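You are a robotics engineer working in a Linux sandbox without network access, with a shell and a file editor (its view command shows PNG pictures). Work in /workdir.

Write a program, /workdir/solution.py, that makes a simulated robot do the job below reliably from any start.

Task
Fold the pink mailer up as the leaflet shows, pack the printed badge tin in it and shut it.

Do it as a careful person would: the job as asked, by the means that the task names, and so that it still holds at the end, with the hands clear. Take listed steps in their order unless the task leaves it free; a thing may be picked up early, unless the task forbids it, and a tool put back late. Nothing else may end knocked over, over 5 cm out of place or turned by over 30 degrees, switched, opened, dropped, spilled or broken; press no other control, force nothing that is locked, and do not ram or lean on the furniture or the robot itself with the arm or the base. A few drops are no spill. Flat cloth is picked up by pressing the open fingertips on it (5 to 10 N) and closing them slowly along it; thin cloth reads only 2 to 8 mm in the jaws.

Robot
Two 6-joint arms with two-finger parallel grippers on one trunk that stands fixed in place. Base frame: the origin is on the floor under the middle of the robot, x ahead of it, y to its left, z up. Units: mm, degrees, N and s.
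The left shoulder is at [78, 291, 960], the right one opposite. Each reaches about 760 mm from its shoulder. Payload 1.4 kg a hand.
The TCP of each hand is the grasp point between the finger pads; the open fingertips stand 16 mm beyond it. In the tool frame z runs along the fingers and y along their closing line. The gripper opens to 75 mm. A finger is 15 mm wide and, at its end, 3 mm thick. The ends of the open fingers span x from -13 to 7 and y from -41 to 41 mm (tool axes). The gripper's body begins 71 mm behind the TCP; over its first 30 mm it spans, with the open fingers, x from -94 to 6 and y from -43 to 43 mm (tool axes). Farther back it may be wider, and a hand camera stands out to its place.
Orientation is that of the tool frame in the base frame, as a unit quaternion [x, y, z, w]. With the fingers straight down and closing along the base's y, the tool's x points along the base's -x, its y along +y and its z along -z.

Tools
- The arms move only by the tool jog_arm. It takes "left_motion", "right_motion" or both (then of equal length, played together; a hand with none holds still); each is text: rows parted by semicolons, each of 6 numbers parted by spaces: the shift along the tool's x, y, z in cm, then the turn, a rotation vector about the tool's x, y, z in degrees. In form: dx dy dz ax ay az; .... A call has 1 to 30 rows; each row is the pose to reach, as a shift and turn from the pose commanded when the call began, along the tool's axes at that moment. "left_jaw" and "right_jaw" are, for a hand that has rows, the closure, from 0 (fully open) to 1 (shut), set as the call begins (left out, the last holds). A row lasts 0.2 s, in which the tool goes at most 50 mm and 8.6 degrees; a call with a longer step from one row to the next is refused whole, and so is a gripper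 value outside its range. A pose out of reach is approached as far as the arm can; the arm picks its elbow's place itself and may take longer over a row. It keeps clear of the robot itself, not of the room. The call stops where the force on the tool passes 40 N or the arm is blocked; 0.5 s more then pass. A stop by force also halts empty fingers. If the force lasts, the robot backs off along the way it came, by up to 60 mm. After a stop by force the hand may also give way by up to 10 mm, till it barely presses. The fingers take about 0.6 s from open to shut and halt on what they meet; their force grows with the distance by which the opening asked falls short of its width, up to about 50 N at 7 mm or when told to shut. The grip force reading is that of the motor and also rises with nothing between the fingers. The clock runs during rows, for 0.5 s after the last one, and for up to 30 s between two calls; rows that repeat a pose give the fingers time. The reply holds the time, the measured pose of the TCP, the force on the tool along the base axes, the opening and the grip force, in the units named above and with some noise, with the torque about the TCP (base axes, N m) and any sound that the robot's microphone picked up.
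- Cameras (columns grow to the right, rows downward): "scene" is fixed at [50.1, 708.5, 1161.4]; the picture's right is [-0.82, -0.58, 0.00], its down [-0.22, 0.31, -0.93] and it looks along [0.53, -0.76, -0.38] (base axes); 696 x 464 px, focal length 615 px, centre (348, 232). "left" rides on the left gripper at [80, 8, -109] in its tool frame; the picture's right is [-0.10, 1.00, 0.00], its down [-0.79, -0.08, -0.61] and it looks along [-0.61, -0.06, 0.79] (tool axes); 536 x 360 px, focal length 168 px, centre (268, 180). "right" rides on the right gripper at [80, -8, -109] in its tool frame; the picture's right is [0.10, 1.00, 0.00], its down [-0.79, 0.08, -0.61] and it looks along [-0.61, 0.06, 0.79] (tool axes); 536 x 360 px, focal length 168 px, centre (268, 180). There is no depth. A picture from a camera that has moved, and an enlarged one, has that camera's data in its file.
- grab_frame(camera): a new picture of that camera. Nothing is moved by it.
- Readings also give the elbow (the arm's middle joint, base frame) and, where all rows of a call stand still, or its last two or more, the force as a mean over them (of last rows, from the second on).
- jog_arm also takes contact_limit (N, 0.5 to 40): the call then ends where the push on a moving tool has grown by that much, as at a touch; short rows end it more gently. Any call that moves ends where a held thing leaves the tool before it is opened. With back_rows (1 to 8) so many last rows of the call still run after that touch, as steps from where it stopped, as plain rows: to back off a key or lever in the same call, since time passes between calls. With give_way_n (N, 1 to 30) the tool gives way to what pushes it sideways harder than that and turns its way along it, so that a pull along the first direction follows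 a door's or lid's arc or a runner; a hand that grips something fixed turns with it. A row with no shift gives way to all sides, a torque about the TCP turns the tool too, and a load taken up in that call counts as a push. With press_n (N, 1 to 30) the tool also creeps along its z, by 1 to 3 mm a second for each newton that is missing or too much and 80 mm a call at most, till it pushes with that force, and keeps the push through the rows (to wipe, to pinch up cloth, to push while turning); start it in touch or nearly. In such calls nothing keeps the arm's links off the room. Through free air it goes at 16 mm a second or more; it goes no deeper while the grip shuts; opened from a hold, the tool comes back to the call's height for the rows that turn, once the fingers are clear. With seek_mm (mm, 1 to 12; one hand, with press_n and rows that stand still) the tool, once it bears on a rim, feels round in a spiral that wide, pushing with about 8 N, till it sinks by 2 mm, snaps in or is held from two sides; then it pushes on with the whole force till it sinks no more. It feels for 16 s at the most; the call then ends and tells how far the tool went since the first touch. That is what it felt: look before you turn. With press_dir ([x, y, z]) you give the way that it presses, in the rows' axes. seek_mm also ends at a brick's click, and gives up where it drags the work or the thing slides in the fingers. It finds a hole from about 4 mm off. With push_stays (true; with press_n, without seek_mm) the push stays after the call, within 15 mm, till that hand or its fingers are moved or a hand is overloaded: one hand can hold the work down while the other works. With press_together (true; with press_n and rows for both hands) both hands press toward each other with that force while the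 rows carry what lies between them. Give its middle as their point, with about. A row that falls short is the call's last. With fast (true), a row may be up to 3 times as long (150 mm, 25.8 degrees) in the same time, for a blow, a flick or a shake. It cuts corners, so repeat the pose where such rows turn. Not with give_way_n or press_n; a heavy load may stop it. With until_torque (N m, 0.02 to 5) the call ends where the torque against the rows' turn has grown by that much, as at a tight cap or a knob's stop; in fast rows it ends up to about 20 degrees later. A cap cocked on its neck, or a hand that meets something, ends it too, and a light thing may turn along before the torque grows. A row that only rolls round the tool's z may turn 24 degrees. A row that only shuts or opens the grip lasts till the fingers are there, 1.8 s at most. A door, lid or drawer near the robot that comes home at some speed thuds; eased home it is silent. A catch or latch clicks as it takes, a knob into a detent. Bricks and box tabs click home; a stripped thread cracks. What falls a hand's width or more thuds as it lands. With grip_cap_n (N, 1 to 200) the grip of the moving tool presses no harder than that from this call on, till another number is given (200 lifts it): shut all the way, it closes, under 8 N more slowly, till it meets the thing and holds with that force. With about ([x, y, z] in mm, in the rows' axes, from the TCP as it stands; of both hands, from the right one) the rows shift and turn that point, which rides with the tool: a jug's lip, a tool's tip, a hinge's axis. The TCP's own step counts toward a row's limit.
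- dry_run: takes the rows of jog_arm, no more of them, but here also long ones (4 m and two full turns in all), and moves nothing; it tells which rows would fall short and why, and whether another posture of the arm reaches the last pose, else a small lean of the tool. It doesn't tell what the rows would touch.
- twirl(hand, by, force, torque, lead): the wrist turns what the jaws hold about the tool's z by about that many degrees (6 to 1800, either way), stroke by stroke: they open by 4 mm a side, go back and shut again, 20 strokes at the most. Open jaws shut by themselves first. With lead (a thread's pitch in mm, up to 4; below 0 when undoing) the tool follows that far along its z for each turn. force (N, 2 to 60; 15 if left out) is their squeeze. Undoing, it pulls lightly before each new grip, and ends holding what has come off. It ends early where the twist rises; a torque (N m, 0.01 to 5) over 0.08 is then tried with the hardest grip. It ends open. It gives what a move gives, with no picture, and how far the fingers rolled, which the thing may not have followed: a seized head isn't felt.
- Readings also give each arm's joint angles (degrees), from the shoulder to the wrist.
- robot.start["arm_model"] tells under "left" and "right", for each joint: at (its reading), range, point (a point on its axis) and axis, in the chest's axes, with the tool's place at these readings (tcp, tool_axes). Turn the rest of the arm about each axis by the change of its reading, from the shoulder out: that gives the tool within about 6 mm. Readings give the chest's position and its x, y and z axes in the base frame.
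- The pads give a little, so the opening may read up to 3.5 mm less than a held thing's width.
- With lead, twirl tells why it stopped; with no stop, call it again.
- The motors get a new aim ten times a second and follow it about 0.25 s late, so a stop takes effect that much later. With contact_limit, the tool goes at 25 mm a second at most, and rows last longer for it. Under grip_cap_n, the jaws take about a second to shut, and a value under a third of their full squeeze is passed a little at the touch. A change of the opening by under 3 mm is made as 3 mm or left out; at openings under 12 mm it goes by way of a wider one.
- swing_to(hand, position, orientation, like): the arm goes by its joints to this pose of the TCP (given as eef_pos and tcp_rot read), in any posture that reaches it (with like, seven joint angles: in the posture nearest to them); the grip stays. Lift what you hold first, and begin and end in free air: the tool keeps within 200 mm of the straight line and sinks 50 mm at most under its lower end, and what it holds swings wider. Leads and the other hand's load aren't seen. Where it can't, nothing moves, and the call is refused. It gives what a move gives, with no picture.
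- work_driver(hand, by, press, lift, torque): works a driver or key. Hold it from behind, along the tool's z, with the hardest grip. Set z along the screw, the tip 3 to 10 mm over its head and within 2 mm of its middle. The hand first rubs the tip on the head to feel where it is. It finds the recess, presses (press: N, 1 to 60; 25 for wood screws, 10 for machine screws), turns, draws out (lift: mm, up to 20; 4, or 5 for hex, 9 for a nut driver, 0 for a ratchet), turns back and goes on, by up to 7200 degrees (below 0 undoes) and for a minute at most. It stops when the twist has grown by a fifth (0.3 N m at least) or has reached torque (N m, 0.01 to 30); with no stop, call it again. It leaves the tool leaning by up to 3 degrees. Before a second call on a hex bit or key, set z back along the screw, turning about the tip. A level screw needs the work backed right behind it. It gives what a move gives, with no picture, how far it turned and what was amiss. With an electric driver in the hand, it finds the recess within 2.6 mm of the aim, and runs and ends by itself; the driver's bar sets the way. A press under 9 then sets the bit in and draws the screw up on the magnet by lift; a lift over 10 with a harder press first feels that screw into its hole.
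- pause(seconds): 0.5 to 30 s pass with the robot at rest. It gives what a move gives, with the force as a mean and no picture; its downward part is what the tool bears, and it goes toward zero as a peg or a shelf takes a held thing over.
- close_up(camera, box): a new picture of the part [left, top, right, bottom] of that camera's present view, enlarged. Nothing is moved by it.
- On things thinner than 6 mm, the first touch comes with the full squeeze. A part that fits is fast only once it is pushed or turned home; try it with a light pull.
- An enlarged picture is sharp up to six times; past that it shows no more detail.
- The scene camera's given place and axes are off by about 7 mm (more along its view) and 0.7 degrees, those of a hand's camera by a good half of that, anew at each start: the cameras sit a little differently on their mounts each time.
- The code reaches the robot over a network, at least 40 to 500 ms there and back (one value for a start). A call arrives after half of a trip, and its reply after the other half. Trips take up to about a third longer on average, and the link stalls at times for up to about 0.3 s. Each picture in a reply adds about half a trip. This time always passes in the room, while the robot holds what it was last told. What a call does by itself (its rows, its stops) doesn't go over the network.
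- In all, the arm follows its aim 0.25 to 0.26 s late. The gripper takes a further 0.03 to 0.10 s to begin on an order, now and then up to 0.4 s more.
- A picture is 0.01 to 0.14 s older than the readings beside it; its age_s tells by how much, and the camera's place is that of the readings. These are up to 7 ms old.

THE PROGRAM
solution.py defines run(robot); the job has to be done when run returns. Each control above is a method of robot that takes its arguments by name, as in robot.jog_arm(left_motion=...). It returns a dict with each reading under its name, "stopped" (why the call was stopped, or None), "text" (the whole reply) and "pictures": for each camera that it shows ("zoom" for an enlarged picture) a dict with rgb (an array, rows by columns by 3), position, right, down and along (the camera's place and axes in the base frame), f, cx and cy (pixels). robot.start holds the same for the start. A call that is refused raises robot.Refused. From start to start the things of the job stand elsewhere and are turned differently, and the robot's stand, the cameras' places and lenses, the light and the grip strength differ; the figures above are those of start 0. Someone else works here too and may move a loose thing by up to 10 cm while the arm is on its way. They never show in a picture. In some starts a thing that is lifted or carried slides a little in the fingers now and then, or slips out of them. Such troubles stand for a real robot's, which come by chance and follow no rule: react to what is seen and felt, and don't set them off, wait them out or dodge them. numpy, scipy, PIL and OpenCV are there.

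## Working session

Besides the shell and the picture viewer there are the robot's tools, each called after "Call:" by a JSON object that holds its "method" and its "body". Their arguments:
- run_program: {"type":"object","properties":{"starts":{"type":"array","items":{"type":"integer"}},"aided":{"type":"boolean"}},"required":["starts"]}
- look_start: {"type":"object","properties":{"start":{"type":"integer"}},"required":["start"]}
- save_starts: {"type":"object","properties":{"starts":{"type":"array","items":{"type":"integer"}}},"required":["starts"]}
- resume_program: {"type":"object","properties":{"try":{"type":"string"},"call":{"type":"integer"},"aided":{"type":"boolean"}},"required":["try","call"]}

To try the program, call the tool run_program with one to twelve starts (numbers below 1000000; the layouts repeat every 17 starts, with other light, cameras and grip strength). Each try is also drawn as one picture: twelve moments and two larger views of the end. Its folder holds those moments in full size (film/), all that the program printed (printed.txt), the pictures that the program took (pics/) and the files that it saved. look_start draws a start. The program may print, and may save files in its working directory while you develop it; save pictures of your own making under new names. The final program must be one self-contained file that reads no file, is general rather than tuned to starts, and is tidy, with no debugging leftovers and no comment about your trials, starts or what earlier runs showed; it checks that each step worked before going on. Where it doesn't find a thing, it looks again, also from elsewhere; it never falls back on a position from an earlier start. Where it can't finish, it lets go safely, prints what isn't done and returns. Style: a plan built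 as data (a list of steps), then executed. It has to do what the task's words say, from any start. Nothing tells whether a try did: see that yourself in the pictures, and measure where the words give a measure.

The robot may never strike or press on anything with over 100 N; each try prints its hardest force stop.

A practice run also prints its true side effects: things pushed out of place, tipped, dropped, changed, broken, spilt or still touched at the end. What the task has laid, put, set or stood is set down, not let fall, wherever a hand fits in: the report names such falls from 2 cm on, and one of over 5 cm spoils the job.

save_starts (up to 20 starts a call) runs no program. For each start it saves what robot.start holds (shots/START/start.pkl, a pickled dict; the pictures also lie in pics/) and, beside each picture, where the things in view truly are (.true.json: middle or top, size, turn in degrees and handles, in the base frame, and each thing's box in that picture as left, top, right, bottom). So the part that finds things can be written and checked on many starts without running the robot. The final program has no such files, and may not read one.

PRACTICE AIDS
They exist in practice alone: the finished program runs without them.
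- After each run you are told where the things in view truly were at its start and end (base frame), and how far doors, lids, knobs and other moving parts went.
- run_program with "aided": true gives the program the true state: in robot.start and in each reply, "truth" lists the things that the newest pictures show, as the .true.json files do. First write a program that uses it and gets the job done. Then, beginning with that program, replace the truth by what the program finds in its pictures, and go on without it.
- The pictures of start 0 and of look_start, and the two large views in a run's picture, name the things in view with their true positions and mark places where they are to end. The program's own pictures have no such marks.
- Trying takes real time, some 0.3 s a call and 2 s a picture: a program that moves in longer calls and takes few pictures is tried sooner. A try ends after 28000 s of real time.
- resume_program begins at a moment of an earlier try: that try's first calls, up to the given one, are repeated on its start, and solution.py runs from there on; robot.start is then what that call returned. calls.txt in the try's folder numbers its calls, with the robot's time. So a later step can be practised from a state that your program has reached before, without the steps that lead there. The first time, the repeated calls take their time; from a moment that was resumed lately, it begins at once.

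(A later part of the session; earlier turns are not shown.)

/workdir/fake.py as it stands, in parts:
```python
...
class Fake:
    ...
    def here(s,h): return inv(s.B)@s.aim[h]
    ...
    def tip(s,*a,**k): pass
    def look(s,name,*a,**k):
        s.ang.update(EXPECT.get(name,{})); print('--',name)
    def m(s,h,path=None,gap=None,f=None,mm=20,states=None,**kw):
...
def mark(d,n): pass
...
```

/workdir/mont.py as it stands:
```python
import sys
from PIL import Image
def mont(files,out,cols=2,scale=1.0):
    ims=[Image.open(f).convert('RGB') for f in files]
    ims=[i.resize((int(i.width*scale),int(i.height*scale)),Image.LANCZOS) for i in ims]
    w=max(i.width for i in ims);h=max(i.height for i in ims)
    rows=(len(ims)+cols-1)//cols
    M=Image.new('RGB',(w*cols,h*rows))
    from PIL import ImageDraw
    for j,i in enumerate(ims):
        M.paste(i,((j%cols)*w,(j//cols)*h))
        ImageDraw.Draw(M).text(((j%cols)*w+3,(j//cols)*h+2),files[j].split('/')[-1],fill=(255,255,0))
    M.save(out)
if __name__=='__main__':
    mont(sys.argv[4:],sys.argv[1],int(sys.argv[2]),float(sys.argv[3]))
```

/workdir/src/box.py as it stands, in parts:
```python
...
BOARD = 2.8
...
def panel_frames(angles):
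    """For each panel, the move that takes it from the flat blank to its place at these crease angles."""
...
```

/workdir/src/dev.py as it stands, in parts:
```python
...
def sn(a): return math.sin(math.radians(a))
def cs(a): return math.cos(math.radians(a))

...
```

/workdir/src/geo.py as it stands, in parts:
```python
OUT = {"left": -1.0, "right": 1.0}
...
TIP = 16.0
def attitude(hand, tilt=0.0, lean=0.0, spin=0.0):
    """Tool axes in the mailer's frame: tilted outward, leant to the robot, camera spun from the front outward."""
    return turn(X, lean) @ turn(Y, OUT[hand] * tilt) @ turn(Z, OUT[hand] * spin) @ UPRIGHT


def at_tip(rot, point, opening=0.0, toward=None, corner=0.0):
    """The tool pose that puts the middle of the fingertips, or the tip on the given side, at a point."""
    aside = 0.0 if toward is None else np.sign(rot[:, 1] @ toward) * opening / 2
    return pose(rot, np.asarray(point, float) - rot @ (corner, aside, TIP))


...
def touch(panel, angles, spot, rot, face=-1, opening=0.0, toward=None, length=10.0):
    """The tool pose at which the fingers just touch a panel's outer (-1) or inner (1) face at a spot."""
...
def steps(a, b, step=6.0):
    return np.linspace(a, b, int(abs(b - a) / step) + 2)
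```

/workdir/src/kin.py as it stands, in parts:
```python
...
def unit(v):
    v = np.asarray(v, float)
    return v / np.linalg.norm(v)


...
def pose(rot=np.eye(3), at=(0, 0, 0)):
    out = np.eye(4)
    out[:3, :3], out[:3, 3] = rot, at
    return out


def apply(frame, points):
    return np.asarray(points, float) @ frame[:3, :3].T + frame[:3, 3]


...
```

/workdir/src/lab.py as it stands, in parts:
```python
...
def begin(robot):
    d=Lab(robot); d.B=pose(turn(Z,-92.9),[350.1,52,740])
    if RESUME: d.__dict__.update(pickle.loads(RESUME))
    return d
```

```bash
cd /workdir && cat src/kin.py src/box.py src/geo.py
```

```text
import math

import cv2
import numpy as np
from scipy.spatial.transform import Rotation, Slerp

SIDE = {"left": 1.0, "right": -1.0}
TABLE = 740.0


def unit(v):
    v = np.asarray(v, float)
    return v / np.linalg.norm(v)


def turn(axis, degrees):
    return Rotation.from_rotvec(unit(axis) * math.radians(degrees)).as_matrix()


def pose(rot=np.eye(3), at=(0, 0, 0)):
    out = np.eye(4)
    out[:3, :3], out[:3, 3] = rot, at
    return out


def apply(frame, points):
    return np.asarray(points, float) @ frame[:3, :3].T + frame[:3, 3]


inv = np.linalg.inv
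X, Y, Z = np.eye(3)

HAND_DOWN = np.diag([-1.0, 1.0, -1.0])
JOINT_RANGE = np.array([[-148, 173], [-88, 118], [2, 175], [-88, 88], [2, 178], [-118, 118]], float)
UPPER_ARM, FOREARM, FOREARM_RISE = 264.0, math.hypot(245, 60), math.atan2(60, 245)
WRIST_LINK, WRIST_IN_TOOL = 74.0, np.array([-44.0, 0.0, -166.3])


def arm_points(hand, q):
    """Shoulder, elbow, the two wrist points and the tool pose at six joint angles."""
    s = SIDE[hand]
    rot = turn(Z, -s * q[0])
    shoulder = np.array([60, 300 * s, 960]) + 20 * rot[:, 0]
    rot = rot @ turn(Y, q[1])
    elbow = shoulder + UPPER_ARM * rot[:, 2]
    rot = rot @ turn(Y, q[2] - 90)
    wrist = elbow + rot @ [245, 0, 60]
    rot = rot @ turn(Y, q[3] - 90)
    hub = wrist - WRIST_LINK * rot[:, 2]
    rot = rot @ turn(X, s * (q[4] - 90)) @ turn(Z, s * q[5]) @ HAND_DOWN
    return shoulder, elbow, wrist, hub, pose(rot, hub - rot @ WRIST_IN_TOOL)


def joints(hand, tool):
    """Joint angles that give a tool pose, and their least distance from a limit in degrees."""
    s = SIDE[hand]
    hub = apply(tool, WRIST_IN_TOOL) - [60, 300 * s, 960]
    azimuth = math.degrees(math.atan2(hub[1], hub[0]))
    m = turn(Z, -azimuth) @ tool[:3, :3] @ HAND_DOWN
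    pitch, lean, roll = math.atan2(m[0, 2], m[2, 2]), -math.asin(np.clip(m[1, 2], -1, 1)), math.atan2(m[1, 0], m[1, 1])
    out = math.hypot(hub[0], hub[1]) - 20 + WRIST_LINK * math.sin(pitch)
    up = hub[2] + WRIST_LINK * math.cos(pitch)
    lacking = math.hypot(out, up) - (UPPER_ARM + FOREARM - 2)
    bend = math.acos(np.clip((out ** 2 + up ** 2 - UPPER_ARM ** 2 - FOREARM ** 2) / (2 * UPPER_ARM * FOREARM), -1, 1))
    lift = math.atan2(out, up) - math.atan2(FOREARM * math.sin(bend), UPPER_ARM + FOREARM * math.cos(bend))
    elbow = bend + FOREARM_RISE
    q = np.degrees([0, lift, elbow, pitch - lift - elbow + math.pi, s * lean + math.pi / 2, s * roll])
    q[0] = -s * azimuth
    q[3] = (q[3] + 180) % 360 - 180
    return q, min((q - JOINT_RANGE[:, 0]).min(), (JOINT_RANGE[:, 1] - q).min(), -lacking / 2)


def jacobian(hand, q, point):
    """How a point on the tool moves (mm) and the tool turns (rad) for a radian of each joint."""
    s = SIDE[hand]
    shoulder, elbow, wrist, hub, tool = arm_points(hand, q)
    across = turn(Z, -s * q[0])[:, 1]
    axes = np.array([-s * Z, across, across, across, s * np.cross(across, unit(wrist - hub)), -s * tool[:3, 2]])
    centres = np.array([(60, 300 * s, 960), shoulder, elbow, wrist, hub, hub])
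    return np.vstack([np.cross(axes, point - centres).T, axes.T])


# The mailer's own frame: origin on the table under the middle of its floor, x to its right, y toward the lid.
BOARD = 2.8


def both_halves(half):
    return half + [(-x, y) for x, y in reversed(half) if x]


def die_cut():
    """Panels of the flat blank: name -> (parent, point on the crease, way out from the crease, outline)."""
    ear = [(91, 60.1), (139.2, 60.3), (143, 64.2), (143, 91.5), (117.4, 105.8), (91, 107.3)]
    wing = [(82.9, 112.6), (89.8, 114.2), (96.3, 117.5), (105.7, 125.7), (112.1, 133.6), (123.4, 152.5),
            (126.7, 160), (126.7, 197.9), (82.9, 213.4)]
    inner = [(153.3, 53.6), (204.8, 50.6), (204.8, 41.2), (207.8, 38.7), (207.8, 20.9), (204.8, 18.5)]
    outer = [(93.2, 56.5), (99.4, 58), (147.1, 58)]
    panels = {
        "floor": (None, (0, 0), (0, 0), both_halves([(93.2, -56.5), (93.2, 56.5)])),
        "front": ("floor", (0, -56.5), (0, -1), both_halves(
            [(0, -98.3), (4.7, -99.3), (9.6, -104), (10.9, -109.3), (91, -109.3), (91, -56.5)])),
        "back": ("floor", (0, 56.5), (0, 1), both_halves([(91, 56.5), (91, 109.4)])),
        "lid": ("back", (0, 109.4), (0, 1), both_halves([(82.9, 109.4), (82.9, 219.9)])),
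        "tuck": ("lid", (0, 219.1), (0, 1), both_halves(
            [(77.8, 219.9), (77.8, 246.4), (76.5, 253), (71.9, 260.1), (64.7, 265), (57.1, 266.8)])),
    }
    for side, s in (("left", -1), ("right", 1)):
        for name, parent, crease, outline in (
                ("front ear", "front", 90.0, [(x, -y) for x, y in ear]),
                ("back ear", "back", 90.0, ear),
                ("wing", "lid", 81.9, wing),
                ("outer", "floor", 93.2, outer + [(x, -y) for x, y in reversed(outer)]),
                ("top", side + " outer", 146.3, [(147.1, 53.6), (153.3, 53.6), (153.3, -53.6), (147.1, -53.6)]),
                ("inner", side + " top", 153.3, inner + [(x, -y) for x, y in reversed(inner)])):
            panels[f"{side} {name}"] = (parent, (s * crease, 0), (s, 0), [(s * x, y) for x, y in outline])
    for name, (parent, crease, way, outline) in panels.items():
        outline = np.array(outline, float)
        if cv2.contourArea(outline.astype(np.float32), True) < 0:
            outline = outline[::-1]
        panels[name] = (parent, np.array([*crease, BOARD / 2]), np.array([*way, 0.0]), outline)
    return panels


PANELS = die_cut()
SLOTS = [np.array([(84.7, 18), (89.6, 18), (89.6, 41.6), (84.7, 41.6)]) * (sx, sy) for sx in (-1, 1) for sy in (-1, 1)]


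def panel_frames(angles):
    """For each panel, the move that takes it from the flat blank to its place at these crease angles."""
    frames = {"floor": np.eye(4)}
    for name, (parent, crease, way, _) in PANELS.items():
        if parent:
            rot = turn((way[1], -way[0], 0), angles.get(name, 0.0))
            frames[name] = frames[parent] @ pose(rot, crease - rot @ crease)
    return frames


OUT = {"left": -1.0, "right": 1.0}
OTHER = {"left": "right", "right": "left"}
UPRIGHT = np.array([[0.0, -1, 0], [-1, 0, 0], [0, 0, -1]])
TIP = 16.0


def attitude(hand, tilt=0.0, lean=0.0, spin=0.0):
    """Tool axes in the mailer's frame: tilted outward, leant to the robot, camera spun from the front outward."""
    return turn(X, lean) @ turn(Y, OUT[hand] * tilt) @ turn(Z, OUT[hand] * spin) @ UPRIGHT


def at_tip(rot, point, opening=0.0, toward=None, corner=0.0):
    """The tool pose that puts the middle of the fingertips, or the tip on the given side, at a point."""
    aside = 0.0 if toward is None else np.sign(rot[:, 1] @ toward) * opening / 2
    return pose(rot, np.asarray(point, float) - rot @ (corner, aside, TIP))


def finger_points(length):
    depth = np.arange(0, length + 0.1, 2.0)
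    back, thick = np.interp(depth, (0, 49, 78), (-6, -48, -94)), np.interp(depth, (0, 27, 70), (1.8, 6.7, 22))
    return np.vstack([np.c_[6 + (back - 6) * along, thick * out, TIP - depth]
                      for along, out in ((0, 0), (0, 1), (0.25, 1), (0.5, 1), (0.75, 0.8), (1, 0.6), (1, 0))])


def inside(outline, points):
    a, b = outline[:, None], np.roll(outline, -1, 0)[:, None]
    x, y = points[:, 0], points[:, 1]
    crossing = (a[..., 1] > y) != (b[..., 1] > y)
    left = ((b - a)[..., 0] * (y - a[..., 1]) - (b - a)[..., 1] * (x - a[..., 0])) * np.sign((b - a)[..., 1]) > 0
    return (crossing & left).sum(0) % 2 == 1


def touch(panel, angles, spot, rot, face=-1, opening=0.0, toward=None, length=10.0):
    """The tool pose at which the fingers just touch a panel's outer (-1) or inner (1) face at a spot."""
    frame = panel_frames(angles)[panel]
    tool = at_tip(rot, apply(frame, (*spot, BOARD / 2 * (1 + face))), opening, toward)
    finger = finger_points(length) + (0, opening / 2, 0)
    points = apply(inv(frame) @ tool, np.vstack([finger, finger * (1, -1, 1)]))
    points = points[inside(PANELS[panel][3], points)]
    sunk = (face * (BOARD / 2 * (1 + face) - points[:, 2])).max(initial=0.0)
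    return pose(at=face * sunk * frame[:3, 2]) @ tool


def steps(a, b, step=6.0):
    return np.linspace(a, b, int(abs(b - a) / step) + 2)
```

```bash
cd /workdir && cat src/dev.py src/mot.py src/lab.py
```

```text
import pickle
from PIL import Image
np.set_printoptions(precision=1,suppress=True,linewidth=200)
def between(a,b,t):
    r=Rotation.from_matrix(a[:3,:3].T@b[:3,:3]).as_rotvec()
    return pose(a[:3,:3]@Rotation.from_rotvec(r*t).as_matrix(),a[:3,3]*(1-t)+b[:3,3]*t)
def gap(a,b):
    return np.linalg.norm(a[:3,3]-b[:3,3]),np.degrees(Rotation.from_matrix(a[:3,:3].T@b[:3,:3]).magnitude())
class Dev:
    def __init__(s,robot):
        s.r=robot; s.last=robot.start; s.P={}; s.T={}; s.n=0; s.f=open('log.txt','w')
        s.cmd={h:s.read(h) for h in SIDE}; s.take(robot.start); s.n=0
    def log(s,*a): print(f'[{s.n}]',*a,file=s.f,flush=True)
    def take(s,r):
        s.n+=1
        if 'left_eef_pos' in r: s.last=r
        for t in (r.get('truth') or []): s.T[t['name'].replace('pink mailer ','')]=dict(t,n=s.n)
        if r.get('stopped'): s.log('STOPPED',r['stopped'])
        for l in r['text'].split('\n'):
            if 'reach' in l or 'sound' in l or 'heard' in l: s.log(l)
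        return r
    def read(s,h):
        return pose(Rotation.from_quat(s.last[h+'_tcp_rot']).as_matrix(),s.last[h+'_eef_pos'])
    def swing(s,h,T):
        s.take(s.r.swing_to(hand=h,position=T[:3,3].tolist(),orientation=Rotation.from_matrix(T[:3,:3]).as_quat().tolist()))
        s.cmd[h]=T
    def go(s,left=None,right=None,mm=30,deg=8,lj=None,rj=None,**kw):
        paths={h:([p] if isinstance(p,np.ndarray) else list(p)) for h,p in (('left',left),('right',right)) if p is not None}
        jaw={'left':lj,'right':rj}
        for h in SIDE:
            if jaw[h] is not None and h not in paths: paths[h]=[s.cmd[h]]
        n=max(map(len,paths.values()))
        for h in paths: paths[h]=[s.cmd[h]]+paths[h]+[paths[h][-1]]*(n-len(paths[h]))
        rows={h:[] for h in paths}
        for i in range(n):
            k=max(1,max(int(np.ceil(max(np.divide(gap(p[i],p[i+1]),(mm,deg))))) for p in paths.values()))
            for h,p in paths.items(): rows[h]+=[between(p[i],p[i+1],(j+1)/k) for j in range(k)]
        N=len(rows[h])
        for a in range(0,N,30):
            args=dict(kw)
            for h in rows:
                D=[inv(s.cmd[h])@T for T in rows[h][a:a+30]]
                args[h+'_motion']=';'.join(' '.join(f'{v:.4f}' for v in [*d[:3,3]/10,*Rotation.from_matrix(d[:3,:3]).as_rotvec(degrees=True)]) for d in D)
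                if jaw[h] is not None: args[h+'_jaw']=jaw[h]
                s.cmd[h]=rows[h][a:a+30][-1]
            r=s.take(s.r.jog_arm(**args))
            if r['stopped'] or 'out of reach' in r['text']:
                for h in rows: s.cmd[h]=s.read(h)
                break
        return r
    def st(s,h,tag=''):
        a=s.read(h);c=s.cmd[h]
        s.log(tag,h,'cmd',c[:3,3],'err',a[:3,3]-c[:3,3],Rotation.from_matrix(a[:3,:3]@c[:3,:3].T).as_rotvec(degrees=True),'F',s.last[h+'_wrist_force'],'gap',s.last[h+'_finger_gap'])
    def pic(s,name,cam,box=None):
        r=s.take(s.r.close_up(camera=cam,box=[int(v) for v in box]) if box is not None else s.r.grab_frame(camera=cam))
        p=dict(list(r['pictures'].values())[0]); p['read']={h:s.read(h) for h in SIDE}; p['truth']=dict(s.T); p['cmd']=dict(s.cmd);p['last']={k:v for k,v in s.last.items() if k not in('pictures','truth')}
        Image.fromarray(p['rgb']).save(name+'.png'); pickle.dump(p,open(name+'.pkl','wb'))
        return p
    def zoom(s,name,at,size):
        p=s.scene; d=np.asarray(at)-p['position']; z=d@p['along']
        u=p['cx']+p['f']*(d@p['right'])/z; v=p['cy']+p['f']*(d@p['down'])/z; w=min(size*p['f']/z/2,347)
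        u=np.clip(u,w,696-w);v=np.clip(v,w*2/3,464-w*2/3)
        return s.pic(name,'scene',[u-w,v-w*2/3,u+w,v+w*2/3])
    def angles(s,tag=''):
        m=s.T['pink mailer']
        s.log(tag,'BOX',m['centre'],m['yaw'],m['tilt'],{k:v['now'] for k,v in s.T.items() if 'now' in v and v['n']>=s.n-1 and abs(v['now'])>0.4})
def tool(tip,z,x,off=(0,0,16)):
    z=unit(z); x=unit(np.asarray(x,float)-z*(z@np.asarray(x,float))); R=np.column_stack([x,np.cross(z,x),z])
    return pose(R,np.asarray(tip,float)-R@off)
def boxframe(d):
    m=d.T['pink mailer']; return pose(turn(Z,m['yaw']),[m['centre'][0],m['centre'][1],740])
def sn(a): return math.sin(math.radians(a))
def cs(a): return math.cos(math.radians(a))

def tipst(d,B,h,tag=''):
    a=apply(inv(B)@d.read(h),[0,0,16]);c=apply(inv(B)@d.cmd[h],[0,0,16])
    d.log(tag,h[0],'cmd',c,'is',a,'F',B[:3,:3].T@d.last[h+'_wrist_force'],'gap',d.last[h+'_finger_gap'])
STIFF=np.array([80,80,80,10,10,10.])
FLEX=np.array([0,.11,.10,.33,.29,0]); PLAY=np.array([.17,0,0,0,.05,.04]); DROP=np.array([0,0,0,.11,.07,0])
def weight_arms(h,q):
    return jacobian(h,q,apply(arm_points(h,q)[-1],(-40,0,-115)))[:3].T@-Z/100
CAL={'left':([0.22,-0.82,-0.1,-1.16,0.45,1.28],[0,.16,.12,.21,.41,0],[-2,1.62,-1.2]),'right':([0.16,-0.41,0.12,2.15,0.27,1.33],[0,.05,.11,.46,.15,0],[12.76,-2.16,-.43])}
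class Mot(Dev):
    def __init__(s,robot):
        super().__init__(robot); s.scene=SCENE
        s.way={h:np.zeros(6) for h in SIDE}; s.push={h:np.zeros(3) for h in SIDE}; s.aim={h:s.true(h) for h in SIDE}; s.rec=[]
    def q(s,h): return joints(h,s.read(h))[0]
    def off(s,h,q,way):
        g=weight_arms(h,q); return CAL[h][0]+CAL[h][1]*g+DROP*np.tanh(g*30)-PLAY*way
    def true(s,h):
        q=s.q(h); return pose(at=CAL[h][2])@arm_points(h,q+s.off(h,q,s.way[h]))[-1]
    def mv(s,left=None,right=None,mm=25,deg=7,lj=None,rj=None,lf=None,rf=None,**kw):
        paths={h:([p] if isinstance(p,np.ndarray) else list(p)) for h,p in (('left',left),('right',right)) if p is not None}
        jaw={'left':lj,'right':rj}; F={'left':lf,'right':rf}
        for h in SIDE:
            if (jaw[h] is not None or F[h] is not None) and h not in paths: paths[h]=[s.aim[h]]*3
        n=max(map(len,paths.values()))
        for h in paths: paths[h]=[s.aim[h]]+paths[h]+[paths[h][-1]]*(n-len(paths[h]))
        rows={h:[] for h in paths}; fs={h:[] for h in paths}
        for h in paths:
            f=np.array(s.push[h] if F[h] is None else F[h],float).reshape(-1,3); F[h]=[s.push[h]]+list(f)+[f[-1]]*(n-len(f))
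        for i in range(n):
            k=max(1,max(int(np.ceil(max(np.divide(gap(p[i],p[i+1]),(mm,deg))))) for p in paths.values()))
            k=max(k,max(int(np.ceil(np.linalg.norm(F[h][i+1]-F[h][i])/2.5)) for h in paths))
            for h,p in paths.items(): rows[h]+=[between(p[i],p[i+1],(j+1)/k) for j in range(k)]; fs[h]+=[F[h][i]+(F[h][i+1]-F[h][i])*(j+1)/k for j in range(k)]
        out={}
        for h in rows:
            q0=joints(h,pose(at=-np.array(CAL[h][2]))@s.aim[h])[0]; out[h]=[]; f1=fs[h][-1]; worst=99
            for i,T in enumerate(rows[h]):
                Tb=pose(at=-np.array(CAL[h][2]))@T
                q,m=joints(h,Tb); worst=min(worst,m); s.way[h]=np.clip(s.way[h]+(q-q0)/.08,-1,1); q0=q
                g=abs(weight_arms(h,q)); fr=np.array([.26,.22*g[1],.22*g[2],.45,.45,.42])
                f=fs[h][i]
                ff=np.degrees(jacobian(h,q,apply(Tb,[0,0,16]))[:3].T@f/1000/STIFF)
                qm=q-s.off(h,q,s.way[h]); qc=qm+fr*s.way[h]+ff
                out[h].append(arm_points(h,qc)[-1])
            if worst<3: s.log('MARGIN',h,worst,q)
            s.aim[h]=rows[h][-1]; s.push[h]=f1; s.rec.append([h,qm,qc,s.way[h].copy(),f1,mm])
        r=s.go(left=out.get('left'),right=out.get('right'),mm=49,deg=8.5,lj=lj,rj=rj,**kw)
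        for rec in s.rec[-len(rows):]: rec+=[s.q(rec[0]),s.last[rec[0]+'_wrist_force'],s.n]
        pickle.dump(s.rec,open('rec.pkl','wb'))
        if r['stopped'] or 'out of reach' in r['text']: raise SystemError('stopped')
        return r
    def tip(s,B,h,tag='',off=(0,0,16)):
        a=apply(inv(B)@s.true(h),off);c=apply(inv(B)@s.aim[h],off)
        s.log(tag,h[0],'aim',c,'err',a-c,'F',B[:3,:3].T@s.last[h+'_wrist_force'],'gap',s.last[h+'_finger_gap'])
SCENE={k:np.array(v) for k,v in {'position': [2.1, 612.1, 1208.1], 'right': [-0.8625, -0.5061, 0.0], 'down': [-0.2303, 0.3925, -0.8905], 'along': [0.4507, -0.768, -0.455], 'f': 607.3, 'cx': 348.0, 'cy': 232.0, 'age_s': 0.038}.items()}
RESUME=None
def _take(s,r,_t=Dev.take):
    r=_t(s,r)
    if hasattr(s,'aim'):
        s.states=getattr(s,'states',{}); s.states[s.n]=pickle.dumps({k:getattr(s,k) for k in ('cmd','aim','way','push','T','n')}); pickle.dump(s.states,open('states.pkl','wb'))
    return r
Mot.take=_take
def begin(robot):
    d=Mot(robot)
    if RESUME:
        d.__dict__.update(pickle.loads(RESUME))
    return d
_i=Dev.__init__
def _init(s,robot):
    if 'left_eef_pos' not in robot.start:
        class Rb:
            start=robot.pause(seconds=.5)
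            def __getattr__(self,k): return getattr(robot,k)
        _i(s,Rb()); global RESUME; st=pickle.loads(RESUME); st['n']+=1; RESUME=pickle.dumps(st)
    else: _i(s,robot)
Dev.__init__=_init
class Lab(Mot):
    """moves in the box frame; state from truth"""
    B=None; ang={}; opening=None
    def m(s,h,path=None,gap=None,f=None,mm=20,states=None,**kw):
        if s.opening is None: s.opening={k:s.last[k+'_finger_gap'] for k in SIDE}
        if gap is not None: s.opening[h]=gap
        if isinstance(path,np.ndarray): path=[path]
        a={h:None if path is None else [s.B@p for p in path],h[0]+'j':None if gap is None else 1-gap/75,h[0]+'f':None if f is None else np.array(f,float)@s.B[:3,:3].T}
        return s.mv(mm=mm,**a,**kw)
    def here(s,h): return inv(s.B)@s.aim[h]
    def look(s,name,cams=('left','right'),keep=True):
        n0=s.n
        for c in cams:
            if c=='zoom': s.zoom(f'{name}_z',s.B[:3,3]+[0,0,40],420)
            else: s.pic(f'{name}_{c[0]}',c)
        ang=dict(s.ang); seen={}
        for k,v in s.T.items():
            if 'now' in v and v['n']>n0:
                k=k.replace(' wall top',' top').replace(' wall','').replace('lid wing','wing').replace(' flap',''); ang[k]=v['now']; seen[k]=v
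        m=s.T['pink mailer']; B=pose(turn(Z,m['yaw']),[*m['centre'][:2],740]); fr=panel_frames(ang)
        P=[(0,0,0)];Q=[m['centre']]
        for k,v in seen.items():
            par,cr,way,o=PANELS[k]
            if par=='floor' or (par in seen and PANELS[par][0]=='floor' and 'ear' not in k): P.append(apply(fr[k],cr));Q.append(v['pivot'])
        if len(P)>2:
            from scipy.optimize import least_squares
            x=least_squares(lambda x:np.r_[(apply(pose(turn(Z,x[2]),[*x[:2],740]),P)-Q)[:,:2].ravel(),x[2]-m['yaw']],[*m['centre'][:2],m['yaw']]).x
            B=pose(turn(Z,x[2]),[*x[:2],740])
        s.log(name,'BOX',B[:2,3],round(math.degrees(math.atan2(B[1,0],B[0,0])),1),'z',m['centre'][2],'tilt',m['tilt'],' '.join(f"{''.join(w[0] for w in k.split()) if ' ' in k else k}={ang[k]:.0f}" for k in PANELS if k in seen and abs(ang[k])>.5))
        s.ang=ang
        if keep: s.B=B
def _take(s,r,_t=Dev.take):
    r=_t(s,r)
    return r
Lab.take=_take
def mark(d,name):
    r=d.take(d.r.pause(seconds=.5)); d.states=getattr(d,'states',{})
    d.states[d.n]=pickle.dumps({k:getattr(d,k) for k in ('cmd','aim','way','push','T','n','B','ang','opening')}); pickle.dump(d.states,open('states.pkl','wb')); d.log('MARK',name)
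def begin(robot):
    d=Lab(robot); d.B=pose(turn(Z,-92.9),[350.1,52,740])
    if RESUME: d.__dict__.update(pickle.loads(RESUME))
    return d
```

```bash
cd /workdir && cat exp/acts.py fake.py src/shape.py mk.sh res.sh last.sh crop.py
```

```text
def up(d,h,z,**kw):
    T=d.here(h); d.m(h,pose(at=(0,0,z-apply(T,(0,0,TIP))[2]))@T,**kw)
def hold(d,h,x,y,gap=75,tilt=25,force=20,z=40):
    R=attitude(h,tilt,0,90); x*=OUT[h]
    d.m(h,at_tip(R,(x,y,z)),gap=gap,mm=30)
    d.m(h,at_tip(R,(x,y,6)),mm=10); d.m(h,f=[0,0,-force])
def unhold(d,h,z=40):
    d.m(h,f=[0,0,0]); up(d,h,z,mm=10)
def peel(d,h,x0,xc,y,top=60,f=8):
    s=OUT[h]; R=attitude(h,10); L=lambda x,z:at_tip(R,(s*x,y,z),40,s*X); r=x0-xc-1
    d.m(h,L(x0+7,40),gap=40,mm=30); d.m(h,L(x0+7,6),mm=12)
    d.m(h,[L(x0+7,.8),L(x0,.5),L(x0-1,0)],mm=2,f=[Z*0,Z*0,(-s*f,0,-2)])
    A=steps(0,top,5)
    d.m(h,[L(xc+r*cs(a),.8+r*sn(a)) for a in A],f=[(-s*f*cs(a),0,-f*sn(a)) for a in A],mm=5)
    d.m(h,f=Z*0); d.m(h,L(x0+15,r*sn(top)+10),mm=8)
def back_lift(d,h,top=70,f=11,stops=(0,12,24,45,70)):
    s=OUT[h]; g=35; L=lambda y,z,l=-10:at_tip(attitude(h,30,l,90),(s*98,y,z),g,Y,6); y0=106.8; r=y0-56.5-1
    o=(6,g/2*np.sign(L(0,0)[1,1]),16)
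    d.m(h,L(y0+4,30),gap=g,mm=30); d.m(h,L(y0+4,8),mm=12)
    d.m(h,[L(y0+4,.5),L(y0,0),L(y0-1,0)],mm=2,f=[Z*0,Z*0,(0,-f,-2)]); d.tip(d.B,h,'',o)
    t=lambda a:min(a/3,3); ln=lambda a:-10+max(0,a-30)*.75
    for a0,a1 in zip(stops,stops[1:]):
      A=steps(a0,a1,4)
      d.m(h,[L(56.5+r*cs(a),.8+r*sn(a),ln(a)) for a in A],f=[(0,-f*cs(a)-t(a)*sn(a),-f*sn(a)+t(a)*cs(a)) for a in A],mm=4,states=[{'back':a} for a in A]); d.tip(d.B,h,'',o); d.look(f'up{a1}',['left'],keep=False)
    d.m(h,f=Z*0)
    A=steps(top,30,8)
    d.m(h,[L(56.5+(r+4)*cs(a),.8+(r+4)*sn(a),ln(a)) for a in A],mm=6,states=[{'back':a} for a in A]); d.ang['back']=35
    d.m(h,pose(at=(-60,0,10))@d.here(h),mm=10); d.look('brest')
def sweep(d,h,panel,a,b,spot,R,step=6,mm=8,**kw):
    A=steps(a,b,step); S=[{**d.ang,panel:v} for v in A]
    d.m(h,[touch(panel,st,spot(v) if callable(spot) else spot,R(v) if callable(R) else R,**kw) for st,v in zip(S,A)],mm=mm,states=S)
def back_over(d,h,top=165):
    s=OUT[h]; R=attitude(h,55)
    T=touch('back',{'back':25},(s*78,98),R); d.m(h,pose(at=(s*90,0,15))@T,gap=0); d.m(h,[pose(at=(s*70,0,-4))@T,T],mm=10); d.look('under',keep=False)
    sweep(d,h,'back',25,top,(s*78,98),R); d.look('b165',keep=False)
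    sweep(d,h,'back',top,72,(s*78,98),R,step=12); d.look('brest2')
import sys
exec(''.join(open(f'src/{n}.py').read() for n in 'kin box geo dev shape'.split())+open('exp/acts.py').read())
NF=len(FING)*2
def nm(i): return ('tip' if FING[i%len(FING),2]>5 else 'fing') if i<NF else 'rail' if i<NF+42 else 'mot' if i<NF+46 else 'cam' if i<NF+55 else 'arm'
def card_gap(S,ang):
    out={}
    for k,F in panel_frames(ang).items():
        p=apply(inv(F),S[:,:3]); o=PANELS[k][3]; a=o[:,None];e=np.roll(o,-1,0)[:,None]-a
        t=np.clip(((p[:,:2]-a)*e).sum(-1)/(e*e).sum(-1),0,1); d2=np.linalg.norm(p[:,:2]-a-t[...,None]*e,axis=-1).min(0)*~inside(o,p)
        d=np.hypot(d2,p[:,2]-1.4)-1.4-S[:,3]; out[k]=d
    return out
class Fake:
    def __init__(s,B,ang={}):
        s.B=B;s.ang=dict(ang);s.opening={'left':75,'right':75}
        s.aim={h:pose(HAND_DOWN,[330,SIDE[h]*330,900]) for h in SIDE}; s.last={}
    def here(s,h): return inv(s.B)@s.aim[h]
    def log(s,*a): print(*a)
    def tip(s,*a,**k): pass
    def look(s,name,*a,**k):
        s.ang.update(EXPECT.get(name,{})); print('--',name)
    def m(s,h,path=None,gap=None,f=None,mm=20,states=None,**kw):
        if gap is not None: s.opening[h]=gap
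        if path is None: path=[s.here(h)]
        if isinstance(path,np.ndarray): path=[path]
        Ts=[];St=[]
        for i,p in enumerate(path):
            T=s.B@p; k=1 if states else int(max(np.divide(globals()['gap'](s.aim[h],T),(8,6))))+1
            Ts+=[between(s.aim[h],T,(j+1)/k) for j in range(k)]; St+=[states[i] if states else s.ang]*k; s.aim[h]=T
        w={};hit={}
        def lo(k,v,x=''):
            if k not in w or v<w[k][0]: w[k]=(v,x)
        for i,(T,a) in enumerate(zip(Ts,St)):
            q,m=joints(h,T); lo('jm',m,'q%d'%np.minimum(q-JOINT_RANGE[:,0],JOINT_RANGE[:,1]-q).argmin()); S=hand_spheres(h,T,s.opening[h])
            lo('hub',apply(T,WRIST_IN_TOOL)[0]);lo('cam',apply(T,(88,0,-120))[0])
            up=S[:,2]-S[:,3]-740; up[[j for j in range(NF) if FING[j%len(FING),2]>-15]]=99; lo('tab',up.min(),nm(up.argmin()))
            o=OTHER[h];A={h:T,o:s.aim[o]};g=arms_gap(A['left'],s.opening['left'],A['right'],s.opening['right']);lo('arms',g[0],nm(g[1][0])+'/'+nm(g[1][1]))
            S[:,:3]=apply(inv(s.B),S[:,:3])
            for k,dd in card_gap(S,a).items():
                for j in np.where(dd<5)[0]:
                    key=k+':'+nm(j); v=hit.setdefault(key,[99,i,i]); v[0]=min(v[0],dd[j]); v[2]=i
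        lim={'jm':12,'hub':275,'cam':200,'tab':10,'arms':30}
        print(sys._getframe(1).f_code.co_name,sys._getframe(1).f_lineno-L0,h[0],len(Ts),' '.join(f'{k}={v:.0f}{x}' for k,(v,x) in w.items() if v<lim[k]),'|',' '.join(f'{k}={v[0]:.0f}@{v[1]}-{v[2]}' for k,v in hit.items() if not k.endswith(':tip') or (not states and f is None and mm>12)))
L0=''.join(open(f'src/{n}.py').read() for n in 'kin box geo dev shape'.split()).count('\n')
EXPECT={}
def mark(d,n): pass
def place(x,y=0,yaw=-90): return pose(turn(Z,yaw),[x,y,740])
if __name__=='__main__': exec(sys.argv[1])
def finger_spheres():
    out=[]
    for z in (15,12,8,4,0,-5,-11,-18,-26,-34,-43,-52,-60):
        back=np.interp(z,[-62,-33,16],[-94,-48,-6]); th=np.interp(z,[-54,-11,16],[22,6.7,2])
        for x in np.linspace(5,back+1,max(3,int((6-back)/7))):
            t=max(2,th*np.interp(x,[back,back/2,6],[.3,1,1]))
            out.append((min(x,6-t/2),t/2,z,t/2))
    return np.array(out)
FING=finger_spheres()
def hand_spheres(h,T,opening,arm=True):
    s=SIDE[h]; f=FING+[0,opening/2,0,0]
    P=list(f)+list(f*[1,-1,1,1])
    P+=[(x,y,-80,9) for x in np.linspace(-85,-3,7) for y in np.linspace(-34,34,6)]
    P+=[(-44,0,z,30) for z in (-105,-125,-145,-166)]
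    P+=[(x,8*s,-122,7) for x in range(-10,80,12)]+[(88,8*s,-120,18)]
    P=np.array(P); P[:,:3]=apply(T,P[:,:3])
    if not arm: return P
    q=joints(h,T)[0]; sh,el,wr,hub,_=arm_points(h,q); ac=turn(Z,-s*q[0])[:,1]; fw=np.cross(ac,unit(wr-hub))
    E=[(*(hub+fw*50),32),(*(hub+fw*25),30),(*((hub+wr)/2),33),(*wr,36)]+[(*(wr+(el-wr)*t),34) for t in (.15,.3,.45,.6,.8,1)]
    return np.vstack([P,E])
def arms_gap(TL,gl,TR,gr):
    a=hand_spheres('left',TL,gl);b=hand_spheres('right',TR,gr)
    d=np.linalg.norm(a[:,None,:3]-b[None,:,:3],axis=-1)-a[:,None,3]-b[None,:,3]
    return d.min(),np.unravel_index(d.argmin(),d.shape)
#!/bin/bash
cd /workdir; cat src/kin.py src/box.py src/geo.py src/dev.py src/mot.py src/lab.py exp/acts.py "$@" > solution.py; python3 -m py_compile solution.py
#!/bin/bash
# res.sh run call exp
cd /workdir; python3 -c "
import pickle,glob; print('RESUME='+repr(pickle.load(open(glob.glob('runs/$1*/states.pkl')[0],'rb'))[$2]))" > tmp/resume.py; ./mk.sh tmp/resume.py $3
#!/bin/bash
R=$(ls -d /workdir/runs/* | tail -1); echo $R; cat $R/log.txt | cut -c1-${1:-220}
import sys,glob
from PIL import Image
from mont import mont
R=sorted(glob.glob('/workdir/runs/*'))[-1]; fs=[]
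box=eval(sys.argv[1]); sc=float(sys.argv[2])
for n in sys.argv[4:]:
    f=n if '/' in n else f'{R}/{n}.png'
    im=Image.open(f); im=im.crop(box) if box else im; g='/workdir/tmp/'+f.split('/')[-1]; im.save(g); fs.append(g)
mont(fs,'/workdir/tmp/m0.png',int(sys.argv[3]),sc)
```

View /workdir/start0/pics/000_scene.png

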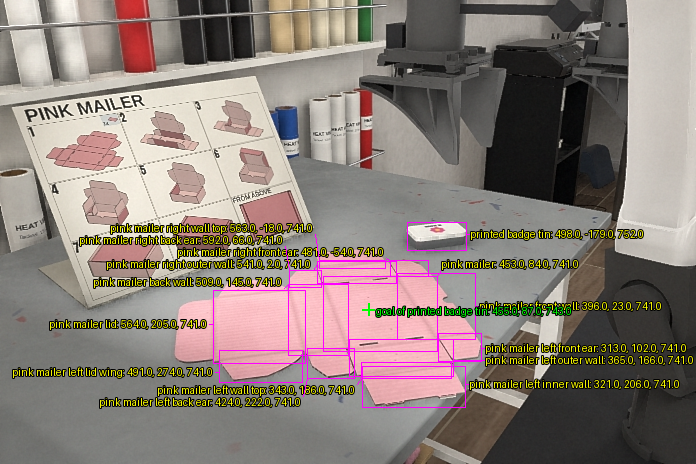

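```bash
cd /workdir && cat >> src/geo.py <<'EOF'


def astride(panel, angles, spot, rot):
    """The tool pose, as near to an attitude as can be, with the fingertips on either side of a spot of a panel."""
    frame = panel_frames(angles)[panel]
    across = frame[:3, 2] * np.sign(frame[:3, 2] @ rot[:, 1])
    along = unit(rot[:, 2] - across * (across @ rot[:, 2]))
    return at_tip(np.column_stack([np.cross(across, along), across, along]), apply(frame, (*spot, BOARD / 2)))


def backed(tool, mm):
    return tool @ pose(at=(0, 0, -mm))


def shifted(tool, *by):
    return pose(at=by) @ tool
EOF
cat exp/e8.py; cat exp/e9.py
cat > exp/acts.py <<'EOF'
def up(d,h,z,**kw):
    T=d.here(h); d.m(h,pose(at=(0,0,z-apply(T,(0,0,TIP))[2]))@T,**kw)
def hold(d,h,x,y,gap=75,tilt=25,force=20,z=40,top=3):
    R=attitude(h,tilt,0,90); x*=OUT[h]
    d.m(h,at_tip(R,(x,y,z)),gap=gap,mm=30)
    d.m(h,at_tip(R,(x,y,top+3)),mm=10); d.m(h,f=[0,0,-force])
def unhold(d,h,z=40):
    d.m(h,f=[0,0,0]); up(d,h,z,mm=10)
def peel(d,h,x0,xc,y,top=60,f=8):
    s=OUT[h]; R=attitude(h,10); L=lambda x,z:at_tip(R,(s*x,y,z),40,s*X); r=x0-xc-1
    d.m(h,L(x0+7,40),gap=40,mm=30); d.m(h,L(x0+7,6),mm=12)
    d.m(h,[L(x0+7,.8),L(x0,.5),L(x0-1,0)],mm=2,f=[Z*0,Z*0,(-s*f,0,-2)])
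    A=steps(0,top,5)
    d.m(h,[L(xc+r*cs(a),.8+r*sn(a)) for a in A],f=[(-s*f*cs(a),0,-f*sn(a)) for a in A],mm=5)
    d.m(h,f=Z*0); d.m(h,L(x0+15,r*sn(top)+10),mm=8)
def crank(d,h,wall,top=60,e=60,lean=(0,15),F=4,cams=None):
    s=OUT[h]; w=1 if wall=='back' else -1; ear=f'{h} {wall} ear'; spot=(s*116,w*90)
    P=lambda a:astride(ear,{wall:a,ear:e},spot,attitude(h,90-e,np.interp(a,(0,top),lean)))
    d.m(h,shifted(backed(P(0),50),s*8,0,0),gap=75); d.m(h,[shifted(P(0),s*8,0,5)],mm=12)
    d.m(h,[shifted(P(0),s*4,0,3),P(0),P(0),P(0),P(0),P(0)],gap=0,grip_cap_n=15,states=[{**d.ang,ear:e}]*6); d.tip(d.B,h,'pinched'); d.look(wall+'pinch',[h],keep=False)
    def force(a):
        r=apply(P(a),(0,0,8))-(0,w*56.5,1.4); return unit(np.cross(w*X,r))*F
    A=steps(0,top,5); d.m(h,[P(a) for a in A],f=[force(a)*min(1,a/10) for a in A],mm=5,states=[{**d.ang,wall:a,ear:e} for a in A]); d.tip(d.B,h,'top'); d.look(wall+'top',keep=False)
    A=steps(top,top*.55,8); d.m(h,[P(a) for a in A],f=Z*0,mm=8,states=[{**d.ang,wall:a,ear:e} for a in A]); d.ang[wall]=top*.55
    d.m(h,gap=60,grip_cap_n=200); d.m(h,shifted(backed(d.here(h),60),s*10,0,0),mm=12)
def sweep(d,h,panel,a,b,spot,R,step=6,mm=8,f=None,**kw):
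    A=steps(a,b,step); S=[{**d.ang,panel:v} for v in A]
    d.m(h,[touch(panel,st,spot(v) if callable(spot) else spot,R(v) if callable(R) else R,**kw) for st,v in zip(S,A)],mm=mm,states=S,f=None if f is None else [panel_frames(st)[panel][:3,2]*f(v) for st,v in zip(S,A)])
def back_over(d,h,top=160):
    s=OUT[h]; R=attitude(h,55); a0=d.ang['back']-6
    spot=lambda a:(s*np.interp(a,(40,90,130),(112,100,55)),np.interp(a,(100,150),(165,115)))
    pan=lambda a:h+' wing' if abs(spot(a)[0])>82 else 'lid'
    P=lambda a:touch(pan(a),{'back':a},spot(a),R)
    T=P(a0); d.m(h,shifted(T,s*60,0,10),gap=0); d.m(h,[shifted(T,s*40,0,-6),shifted(T,0,0,-6)],mm=10); d.look('under',keep=False)
    for a,b in ((a0,90),(90,115),(115,135),(135,top)):
        A=steps(a,b,4); d.m(h,[P(v) for v in A],mm=8,states=[{**d.ang,'back':v} for v in A]); d.tip(d.B,h); d.look(f'b{b}',['zoom'],keep=False)
    A=steps(top,75,8); d.m(h,[P(v) for v in A],mm=12,states=[{**d.ang,'back':max(v,88)} for v in A]); d.ang['back']=88
    d.m(h,shifted(d.here(h),s*70,0,0)); d.look('brest2',['zoom','left','right'])
EOF
cat > exp/e10.py <<'EOF'
def run(robot):
    d=begin(robot)
    d.m('left',at_tip(attitude('left',10),(-150,80,120)),gap=40,mm=40)
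    hold(d,'right',15,0,tilt=32,force=22); d.look('start')
    peel(d,'left',143,90,78); d.look('peeled')
    crank(d,'left','back'); d.look('brest',['zoom','left','right'])
    unhold(d,'right'); hold(d,'right',183,0,gap=70,tilt=35); mark(d,'held')
    back_over(d,'left'); mark(d,'backup')
EOF
python3 fake.py "
EXPECT.update({'peeled':{'left back ear':25},'brest':{'back':29,'left back ear':29}})
exec(open('exp/e10.py').read()); begin=lambda r:Fake(place(350,52,-93)); run(0)"; ./mk.sh exp/e10.py
```

```text
def run(robot):
    d=begin(robot)
    d.m('left',at_tip(attitude('left',20,0,60),(-150,90,70)),mm=40)
    hold(d,'right',-25,-14,gap=70,tilt=42,force=26);d.tip(d.B,'right');back_lift(d,'left');mark(d,'lifted')
    if d.ang['back']>20: unhold(d,'right');hold(d,'right',185,0,tilt=35,force=20);back_over(d,'left');mark(d,'back')
def run(robot):
    d=begin(robot); h='left'
    d.m('right',at_tip(attitude('right',0,0,60),(250,0,100)),mm=40)
    hold(d,'left',60,0,gap=70,force=20)
    for cap in (4,6,8,10,12):
        d.m(h,gap=30,grip_cap_n=cap); d.tip(d.B,h,f'cap {cap} {d.last["left_finger_force"]}')
    unhold(d,h); d.m(h,gap=60,grip_cap_n=200); d.look('x',['left'])
    pry_back(d,h)
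run -296 l 22  | 
hold 5 r 47  | 
hold 6 r 5  | 
hold 6 r 1  | 
-- start
peel 11 l 10  | 
peel 11 l 5  | 
peel 12 l 3  | 
peel 14 l 14  | 
peel 15 l 1  | 
peel 15 l 6  | 
-- peeled
crank 19 l 4  | 
crank 19 l 6  | 
crank 20 l 6  | left back ear:fing=-3@0-5
-- backpinch
crank 23 l 14  | left back ear:fing=-1@0-13
-- backtop
crank 24 l 5  | left back ear:fing=-1@0-4
crank 25 l 1  | left back ear:tip=3@0-0 left back ear:fing=-1@0-0
crank 25 l 9  | left back ear:fing=0@0-0
-- brest
unhold 8 r 1  | 
up 2 r 5  | 
hold 5 r 22  | 
hold 6 r 5  | 
hold 6 r 1  | 
back_over 34 l 15 jm=1q3 | 
back_over 34 l 10 jm=2q3 | 
-- under
back_over 36 l 18 jm=10q3 | left wing:fing=-5@0-17
-- b90
back_over 36 l 8  | left wing:fing=-0@0-7 lid:fing=3@6-7
-- b115
back_over 36 l 7  | lid:fing=3@0-6 left wing:fing=3@0-1
-- b135
back_over 36 l 8  | lid:fing=4@0-7
-- b160
back_over 37 l 12  | lid:fing=3@0-6 left wing:fing=0@5-9
back_over 38 l 9  | 
-- brest2
```

```bash
cd /workdir && sed -i 's/(112,100,55)),np.interp(a,(100,150),(165,115))/(110,95,55)),np.interp(a,(30,60,100,150),(150,165,165,115))/; s/R=attitude(h,55); a0/R=turn(Z,-s*8)@attitude(h,55); a0/' exp/acts.py && python3 fake.py "
EXPECT.update({'peeled':{'left back ear':25},'brest':{'back':29,'left back ear':29}})
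exec(open('exp/e10.py').read()); begin=lambda r:Fake(place(350,52,-93)); run(0)" | grep back_over; ./mk.sh exp/e10.py
```

```text
back_over 34 l 14  | 
back_over 34 l 10  | 
back_over 36 l 18  | left wing:fing=-6@0-17
back_over 36 l 8  | left wing:fing=-3@0-7 lid:fing=1@4-7
back_over 36 l 7  | lid:fing=1@0-6 left wing:fing=2@0-3
back_over 36 l 8  | lid:fing=3@0-7
back_over 37 l 12  | lid:fing=1@0-7 left wing:fing=-3@5-9
back_over 38 l 9  | 
```

Call:
{"method": "run_program", "body": {"starts": [10], "aided": true}}

```text
start 10: the program ran to its end; ended at 97 s after 51 calls; force stops 0; side effects: shop mailer right inner is still touched; picture: runs/025_start10/film.png
truly, at the start (base frame, mm): pink mailer middle [350.0, 52.0, 741.0], turned -93.0 degrees; printed badge tin middle [387.0, -255.0, 752.0], turned 137.0 degrees; pink mailer inside top [354.0, 52.0, 743.0], turned -93.0 degrees; pink mailer front wall middle [267.0, 56.0, 741.0], turned to 0.0 degrees (shut 90.0, open 0.0); pink mailer right inner wall middle [341.0, -127.0, 741.0], turned to 0.0 degrees (shut 90.0, open 0.0); pink mailer left outer wall middle [356.0, 172.0, 741.0], turned to -0.0 degrees (shut 90.0, open 0.0); pink mailer left front ear middle [274.0, 171.0, 741.0], turned to -0.0 degrees (shut 90.0, open 0.0); pink mailer right wall top middle [343.0, -98.0, 741.0], turned to 0.0 degrees (shut 90.0, open 0.0); pink mailer back wall middle [433.0, 48.0, 741.0], turned to -0.0 degrees (shut 90.0, open 0.0); pink mailer left wall top middle [357.0, 202.0, 741.0], turned to 0.0 degrees (shut 90.0, open 0.0); pink mailer right outer wall middle [344.0, -68.0, 741.0], turned to -0.0 degrees (shut 90.0, open 0.0); pink mailer left back ear middle [437.0,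 163.0, 741.0], turned to 0.0 degrees (shut 90.0, open 0.0); pink mailer right front ear middle [263.0, -58.0, 741.0], turned to -0.0 degrees (shut 90.0, open 0.0); pink mailer left inner wall middle [359.0, 231.0, 741.0], turned to 0.0 degrees (shut 90.0, open 0.0); pink mailer right back ear middle [426.0, -66.0, 741.0], turned to 0.0 degrees (shut 90.0, open 0.0); pink mailer lid middle [514.0, 44.0, 741.0], turned to -0.0 degrees (shut 90.0, open 0.0)
truly, at the end (base frame, mm): pink mailer middle [350.0, 53.0, 742.0], turned -92.0 degrees; printed badge tin middle [387.0, -255.0, 752.0], turned 137.0 degrees; pink mailer inside top [354.0, 53.0, 743.0], turned -92.0 degrees; pink mailer right inner wall middle [342.0, -126.0, 741.0], turned to 0.2 degrees (shut 90.0, open 0.0); pink mailer right wall top middle [343.0, -97.0, 741.0], turned to -0.0 degrees (shut 90.0, open 0.0); pink mailer right outer wall middle [345.0, -67.0, 742.0], turned to -0.2 degrees (shut 90.0, open 0.0); pink mailer right front ear middle [263.0, -58.0, 742.0], turned to 1.0 degrees (shut 90.0, open 0.0); pink mailer right back ear middle [426.0, -65.0, 743.0], turned to 0.4 degrees (shut 90.0, open 0.0); pink mailer left back ear middle [435.0, 158.0, 759.0], turned to 40.5 degrees (shut 90.0, open 0.0); pink mailer left inner wall middle [357.0, 232.0, 742.0], turned to 0.1 degrees (shut 90.0, open 0.0); pink mailer left wall top middle [356.0, 203.0, 742.0], turned to 0.1 degrees (shut 90.0, open 0.0); pink mailer left lid wing middle [519.0, 147.0, 747.0], turned to 1.3 degrees (shut 90.0, open 0.0); pink mailer left outer wall middle [355.0, 173.0, 742.0], turned to 0.0 degrees (shut 90.0, open 0.0); pink mailer right lid wing middle [511.0, -55.0, 747.0], turned to 0.0 degrees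 (shut 90.0, open 0.0); pink mailer front wall middle [267.0, 57.0, 742.0], turned to -0.0 degrees (shut 90.0, open 0.0); pink mailer back wall middle [433.0, 49.0, 743.0], turned to 3.1 degrees (shut 90.0, open 0.0)
truly, parts that move: pink mailer front wall turns from 90 (shut) to 0 (open) degrees: 0 at the start, 0 to 0 on the way, -0 at the end; pink mailer right inner wall turns from 90 (shut) to 0 (open) degrees: 0 at the start, 0 to 0.2 on the way, 0.2 at the end; pink mailer left outer wall turns from 90 (shut) to 0 (open) degrees: -0 at the start, -0 to -0 on the way, 0 at the end; pink mailer left front ear turns from 90 (shut) to 0 (open) degrees: -0 at the start, -0 to 0.1 on the way, 0.1 at the end; pink mailer right wall top turns from 90 (shut) to 0 (open) degrees: 0 at the start, 0 to 0 on the way, -0 at the end; pink mailer back wall turns from 90 (shut) to 0 (open) degrees: -0 at the start, -0 to 17.8 on the way, 3.1 at the end; pink mailer left wall top turns from 90 (shut) to 0 (open) degrees: 0 at the start, 0 to 0.1 on the way, 0.1 at the end; pink mailer right outer wall turns from 90 (shut) to 0 (open) degrees: -0 at the start, -0.2 to -0 on the way, -0.2 at the end
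```

```bash
cd /workdir && ./last.sh
```

```text
/workdir/runs/025_start10
[6] start BOX [350.1  52.1] -92.8 z 741.0 tilt 0 
[14] peeled BOX [350.1  52. ] -92.9 z 741.0 tilt 0 lbe=18
[17] pinched l aim [-103.    90.    23.9] err [-3.9 -2.3 -5.4] F [-1.   1.2  0.5] gap 48.5
[18] backpinch BOX [350.1  52.1] -92.8 z 741.0 tilt 0 lbe=31
[19] top l aim [-103.    53.8   41.7] err [ 2.2 -9.2 -7.8] F [1.7 9.4 0. ] gap 5.8
[21] backtop BOX [349.3  52.6] -92.5 z 741.0 tilt 0 back=18 lbe=77
[27] brest BOX [349.3  52.7] -92.5 z 741.0 tilt 0 back=4 lbe=41
[33] MARK held
[37] under BOX [349.6  53. ] -92.4 z 742.0 tilt 0 back=4 lbe=41
[38]  l aim [-95.   65.3 109.9] err [-2.3  0.6 -2.6] F [-1.5  3.9 -1. ] gap 0.0
[39] b90 BOX [349.8  53. ] -92.5 z 742.0 tilt 0 back=3 lbe=40 lw=1 rfe=1
[40]  l aim [-70.   23.8  89.3] err [-0.1 -1.1 -1.7] F [-1.8  2.6 -1.6] gap 0.0
[41] b115 BOX [349.7  53. ] -92.5 z 742.0 tilt 0 back=3 lbe=40 lw=1 rfe=1
[42]  l aim [-55.    9.3  58.1] err [ 0.7 -0.2  0.3] F [-0.5 -0.1  0.9] gap 0.0
[43] b135 BOX [349.7  53. ] -92.5 z 742.0 tilt 0 back=3 lbe=40 lw=1 rfe=1
[44]  l aim [-55.    3.2  26. ] err [0.2 0.9 0.2] F [0.2 0.5 2.4] gap 0.0
[45] b160 BOX [349.7  53. ] -92.5 z 742.0 tilt 0 back=3 lbe=40 lw=1 rfe=1
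[50] brest2 BOX [349.7  53. ] -92.5 z 742.0 tilt 0 back=3 lbe=40 lw=1 rfe=1
[51] MARK backup
```

```bash
cd /workdir && python3 crop.py "(118,60,418,260)" 1.6 2 backpinch_l backtop_l backtop_r brest_l
```

```text
(no output)
```

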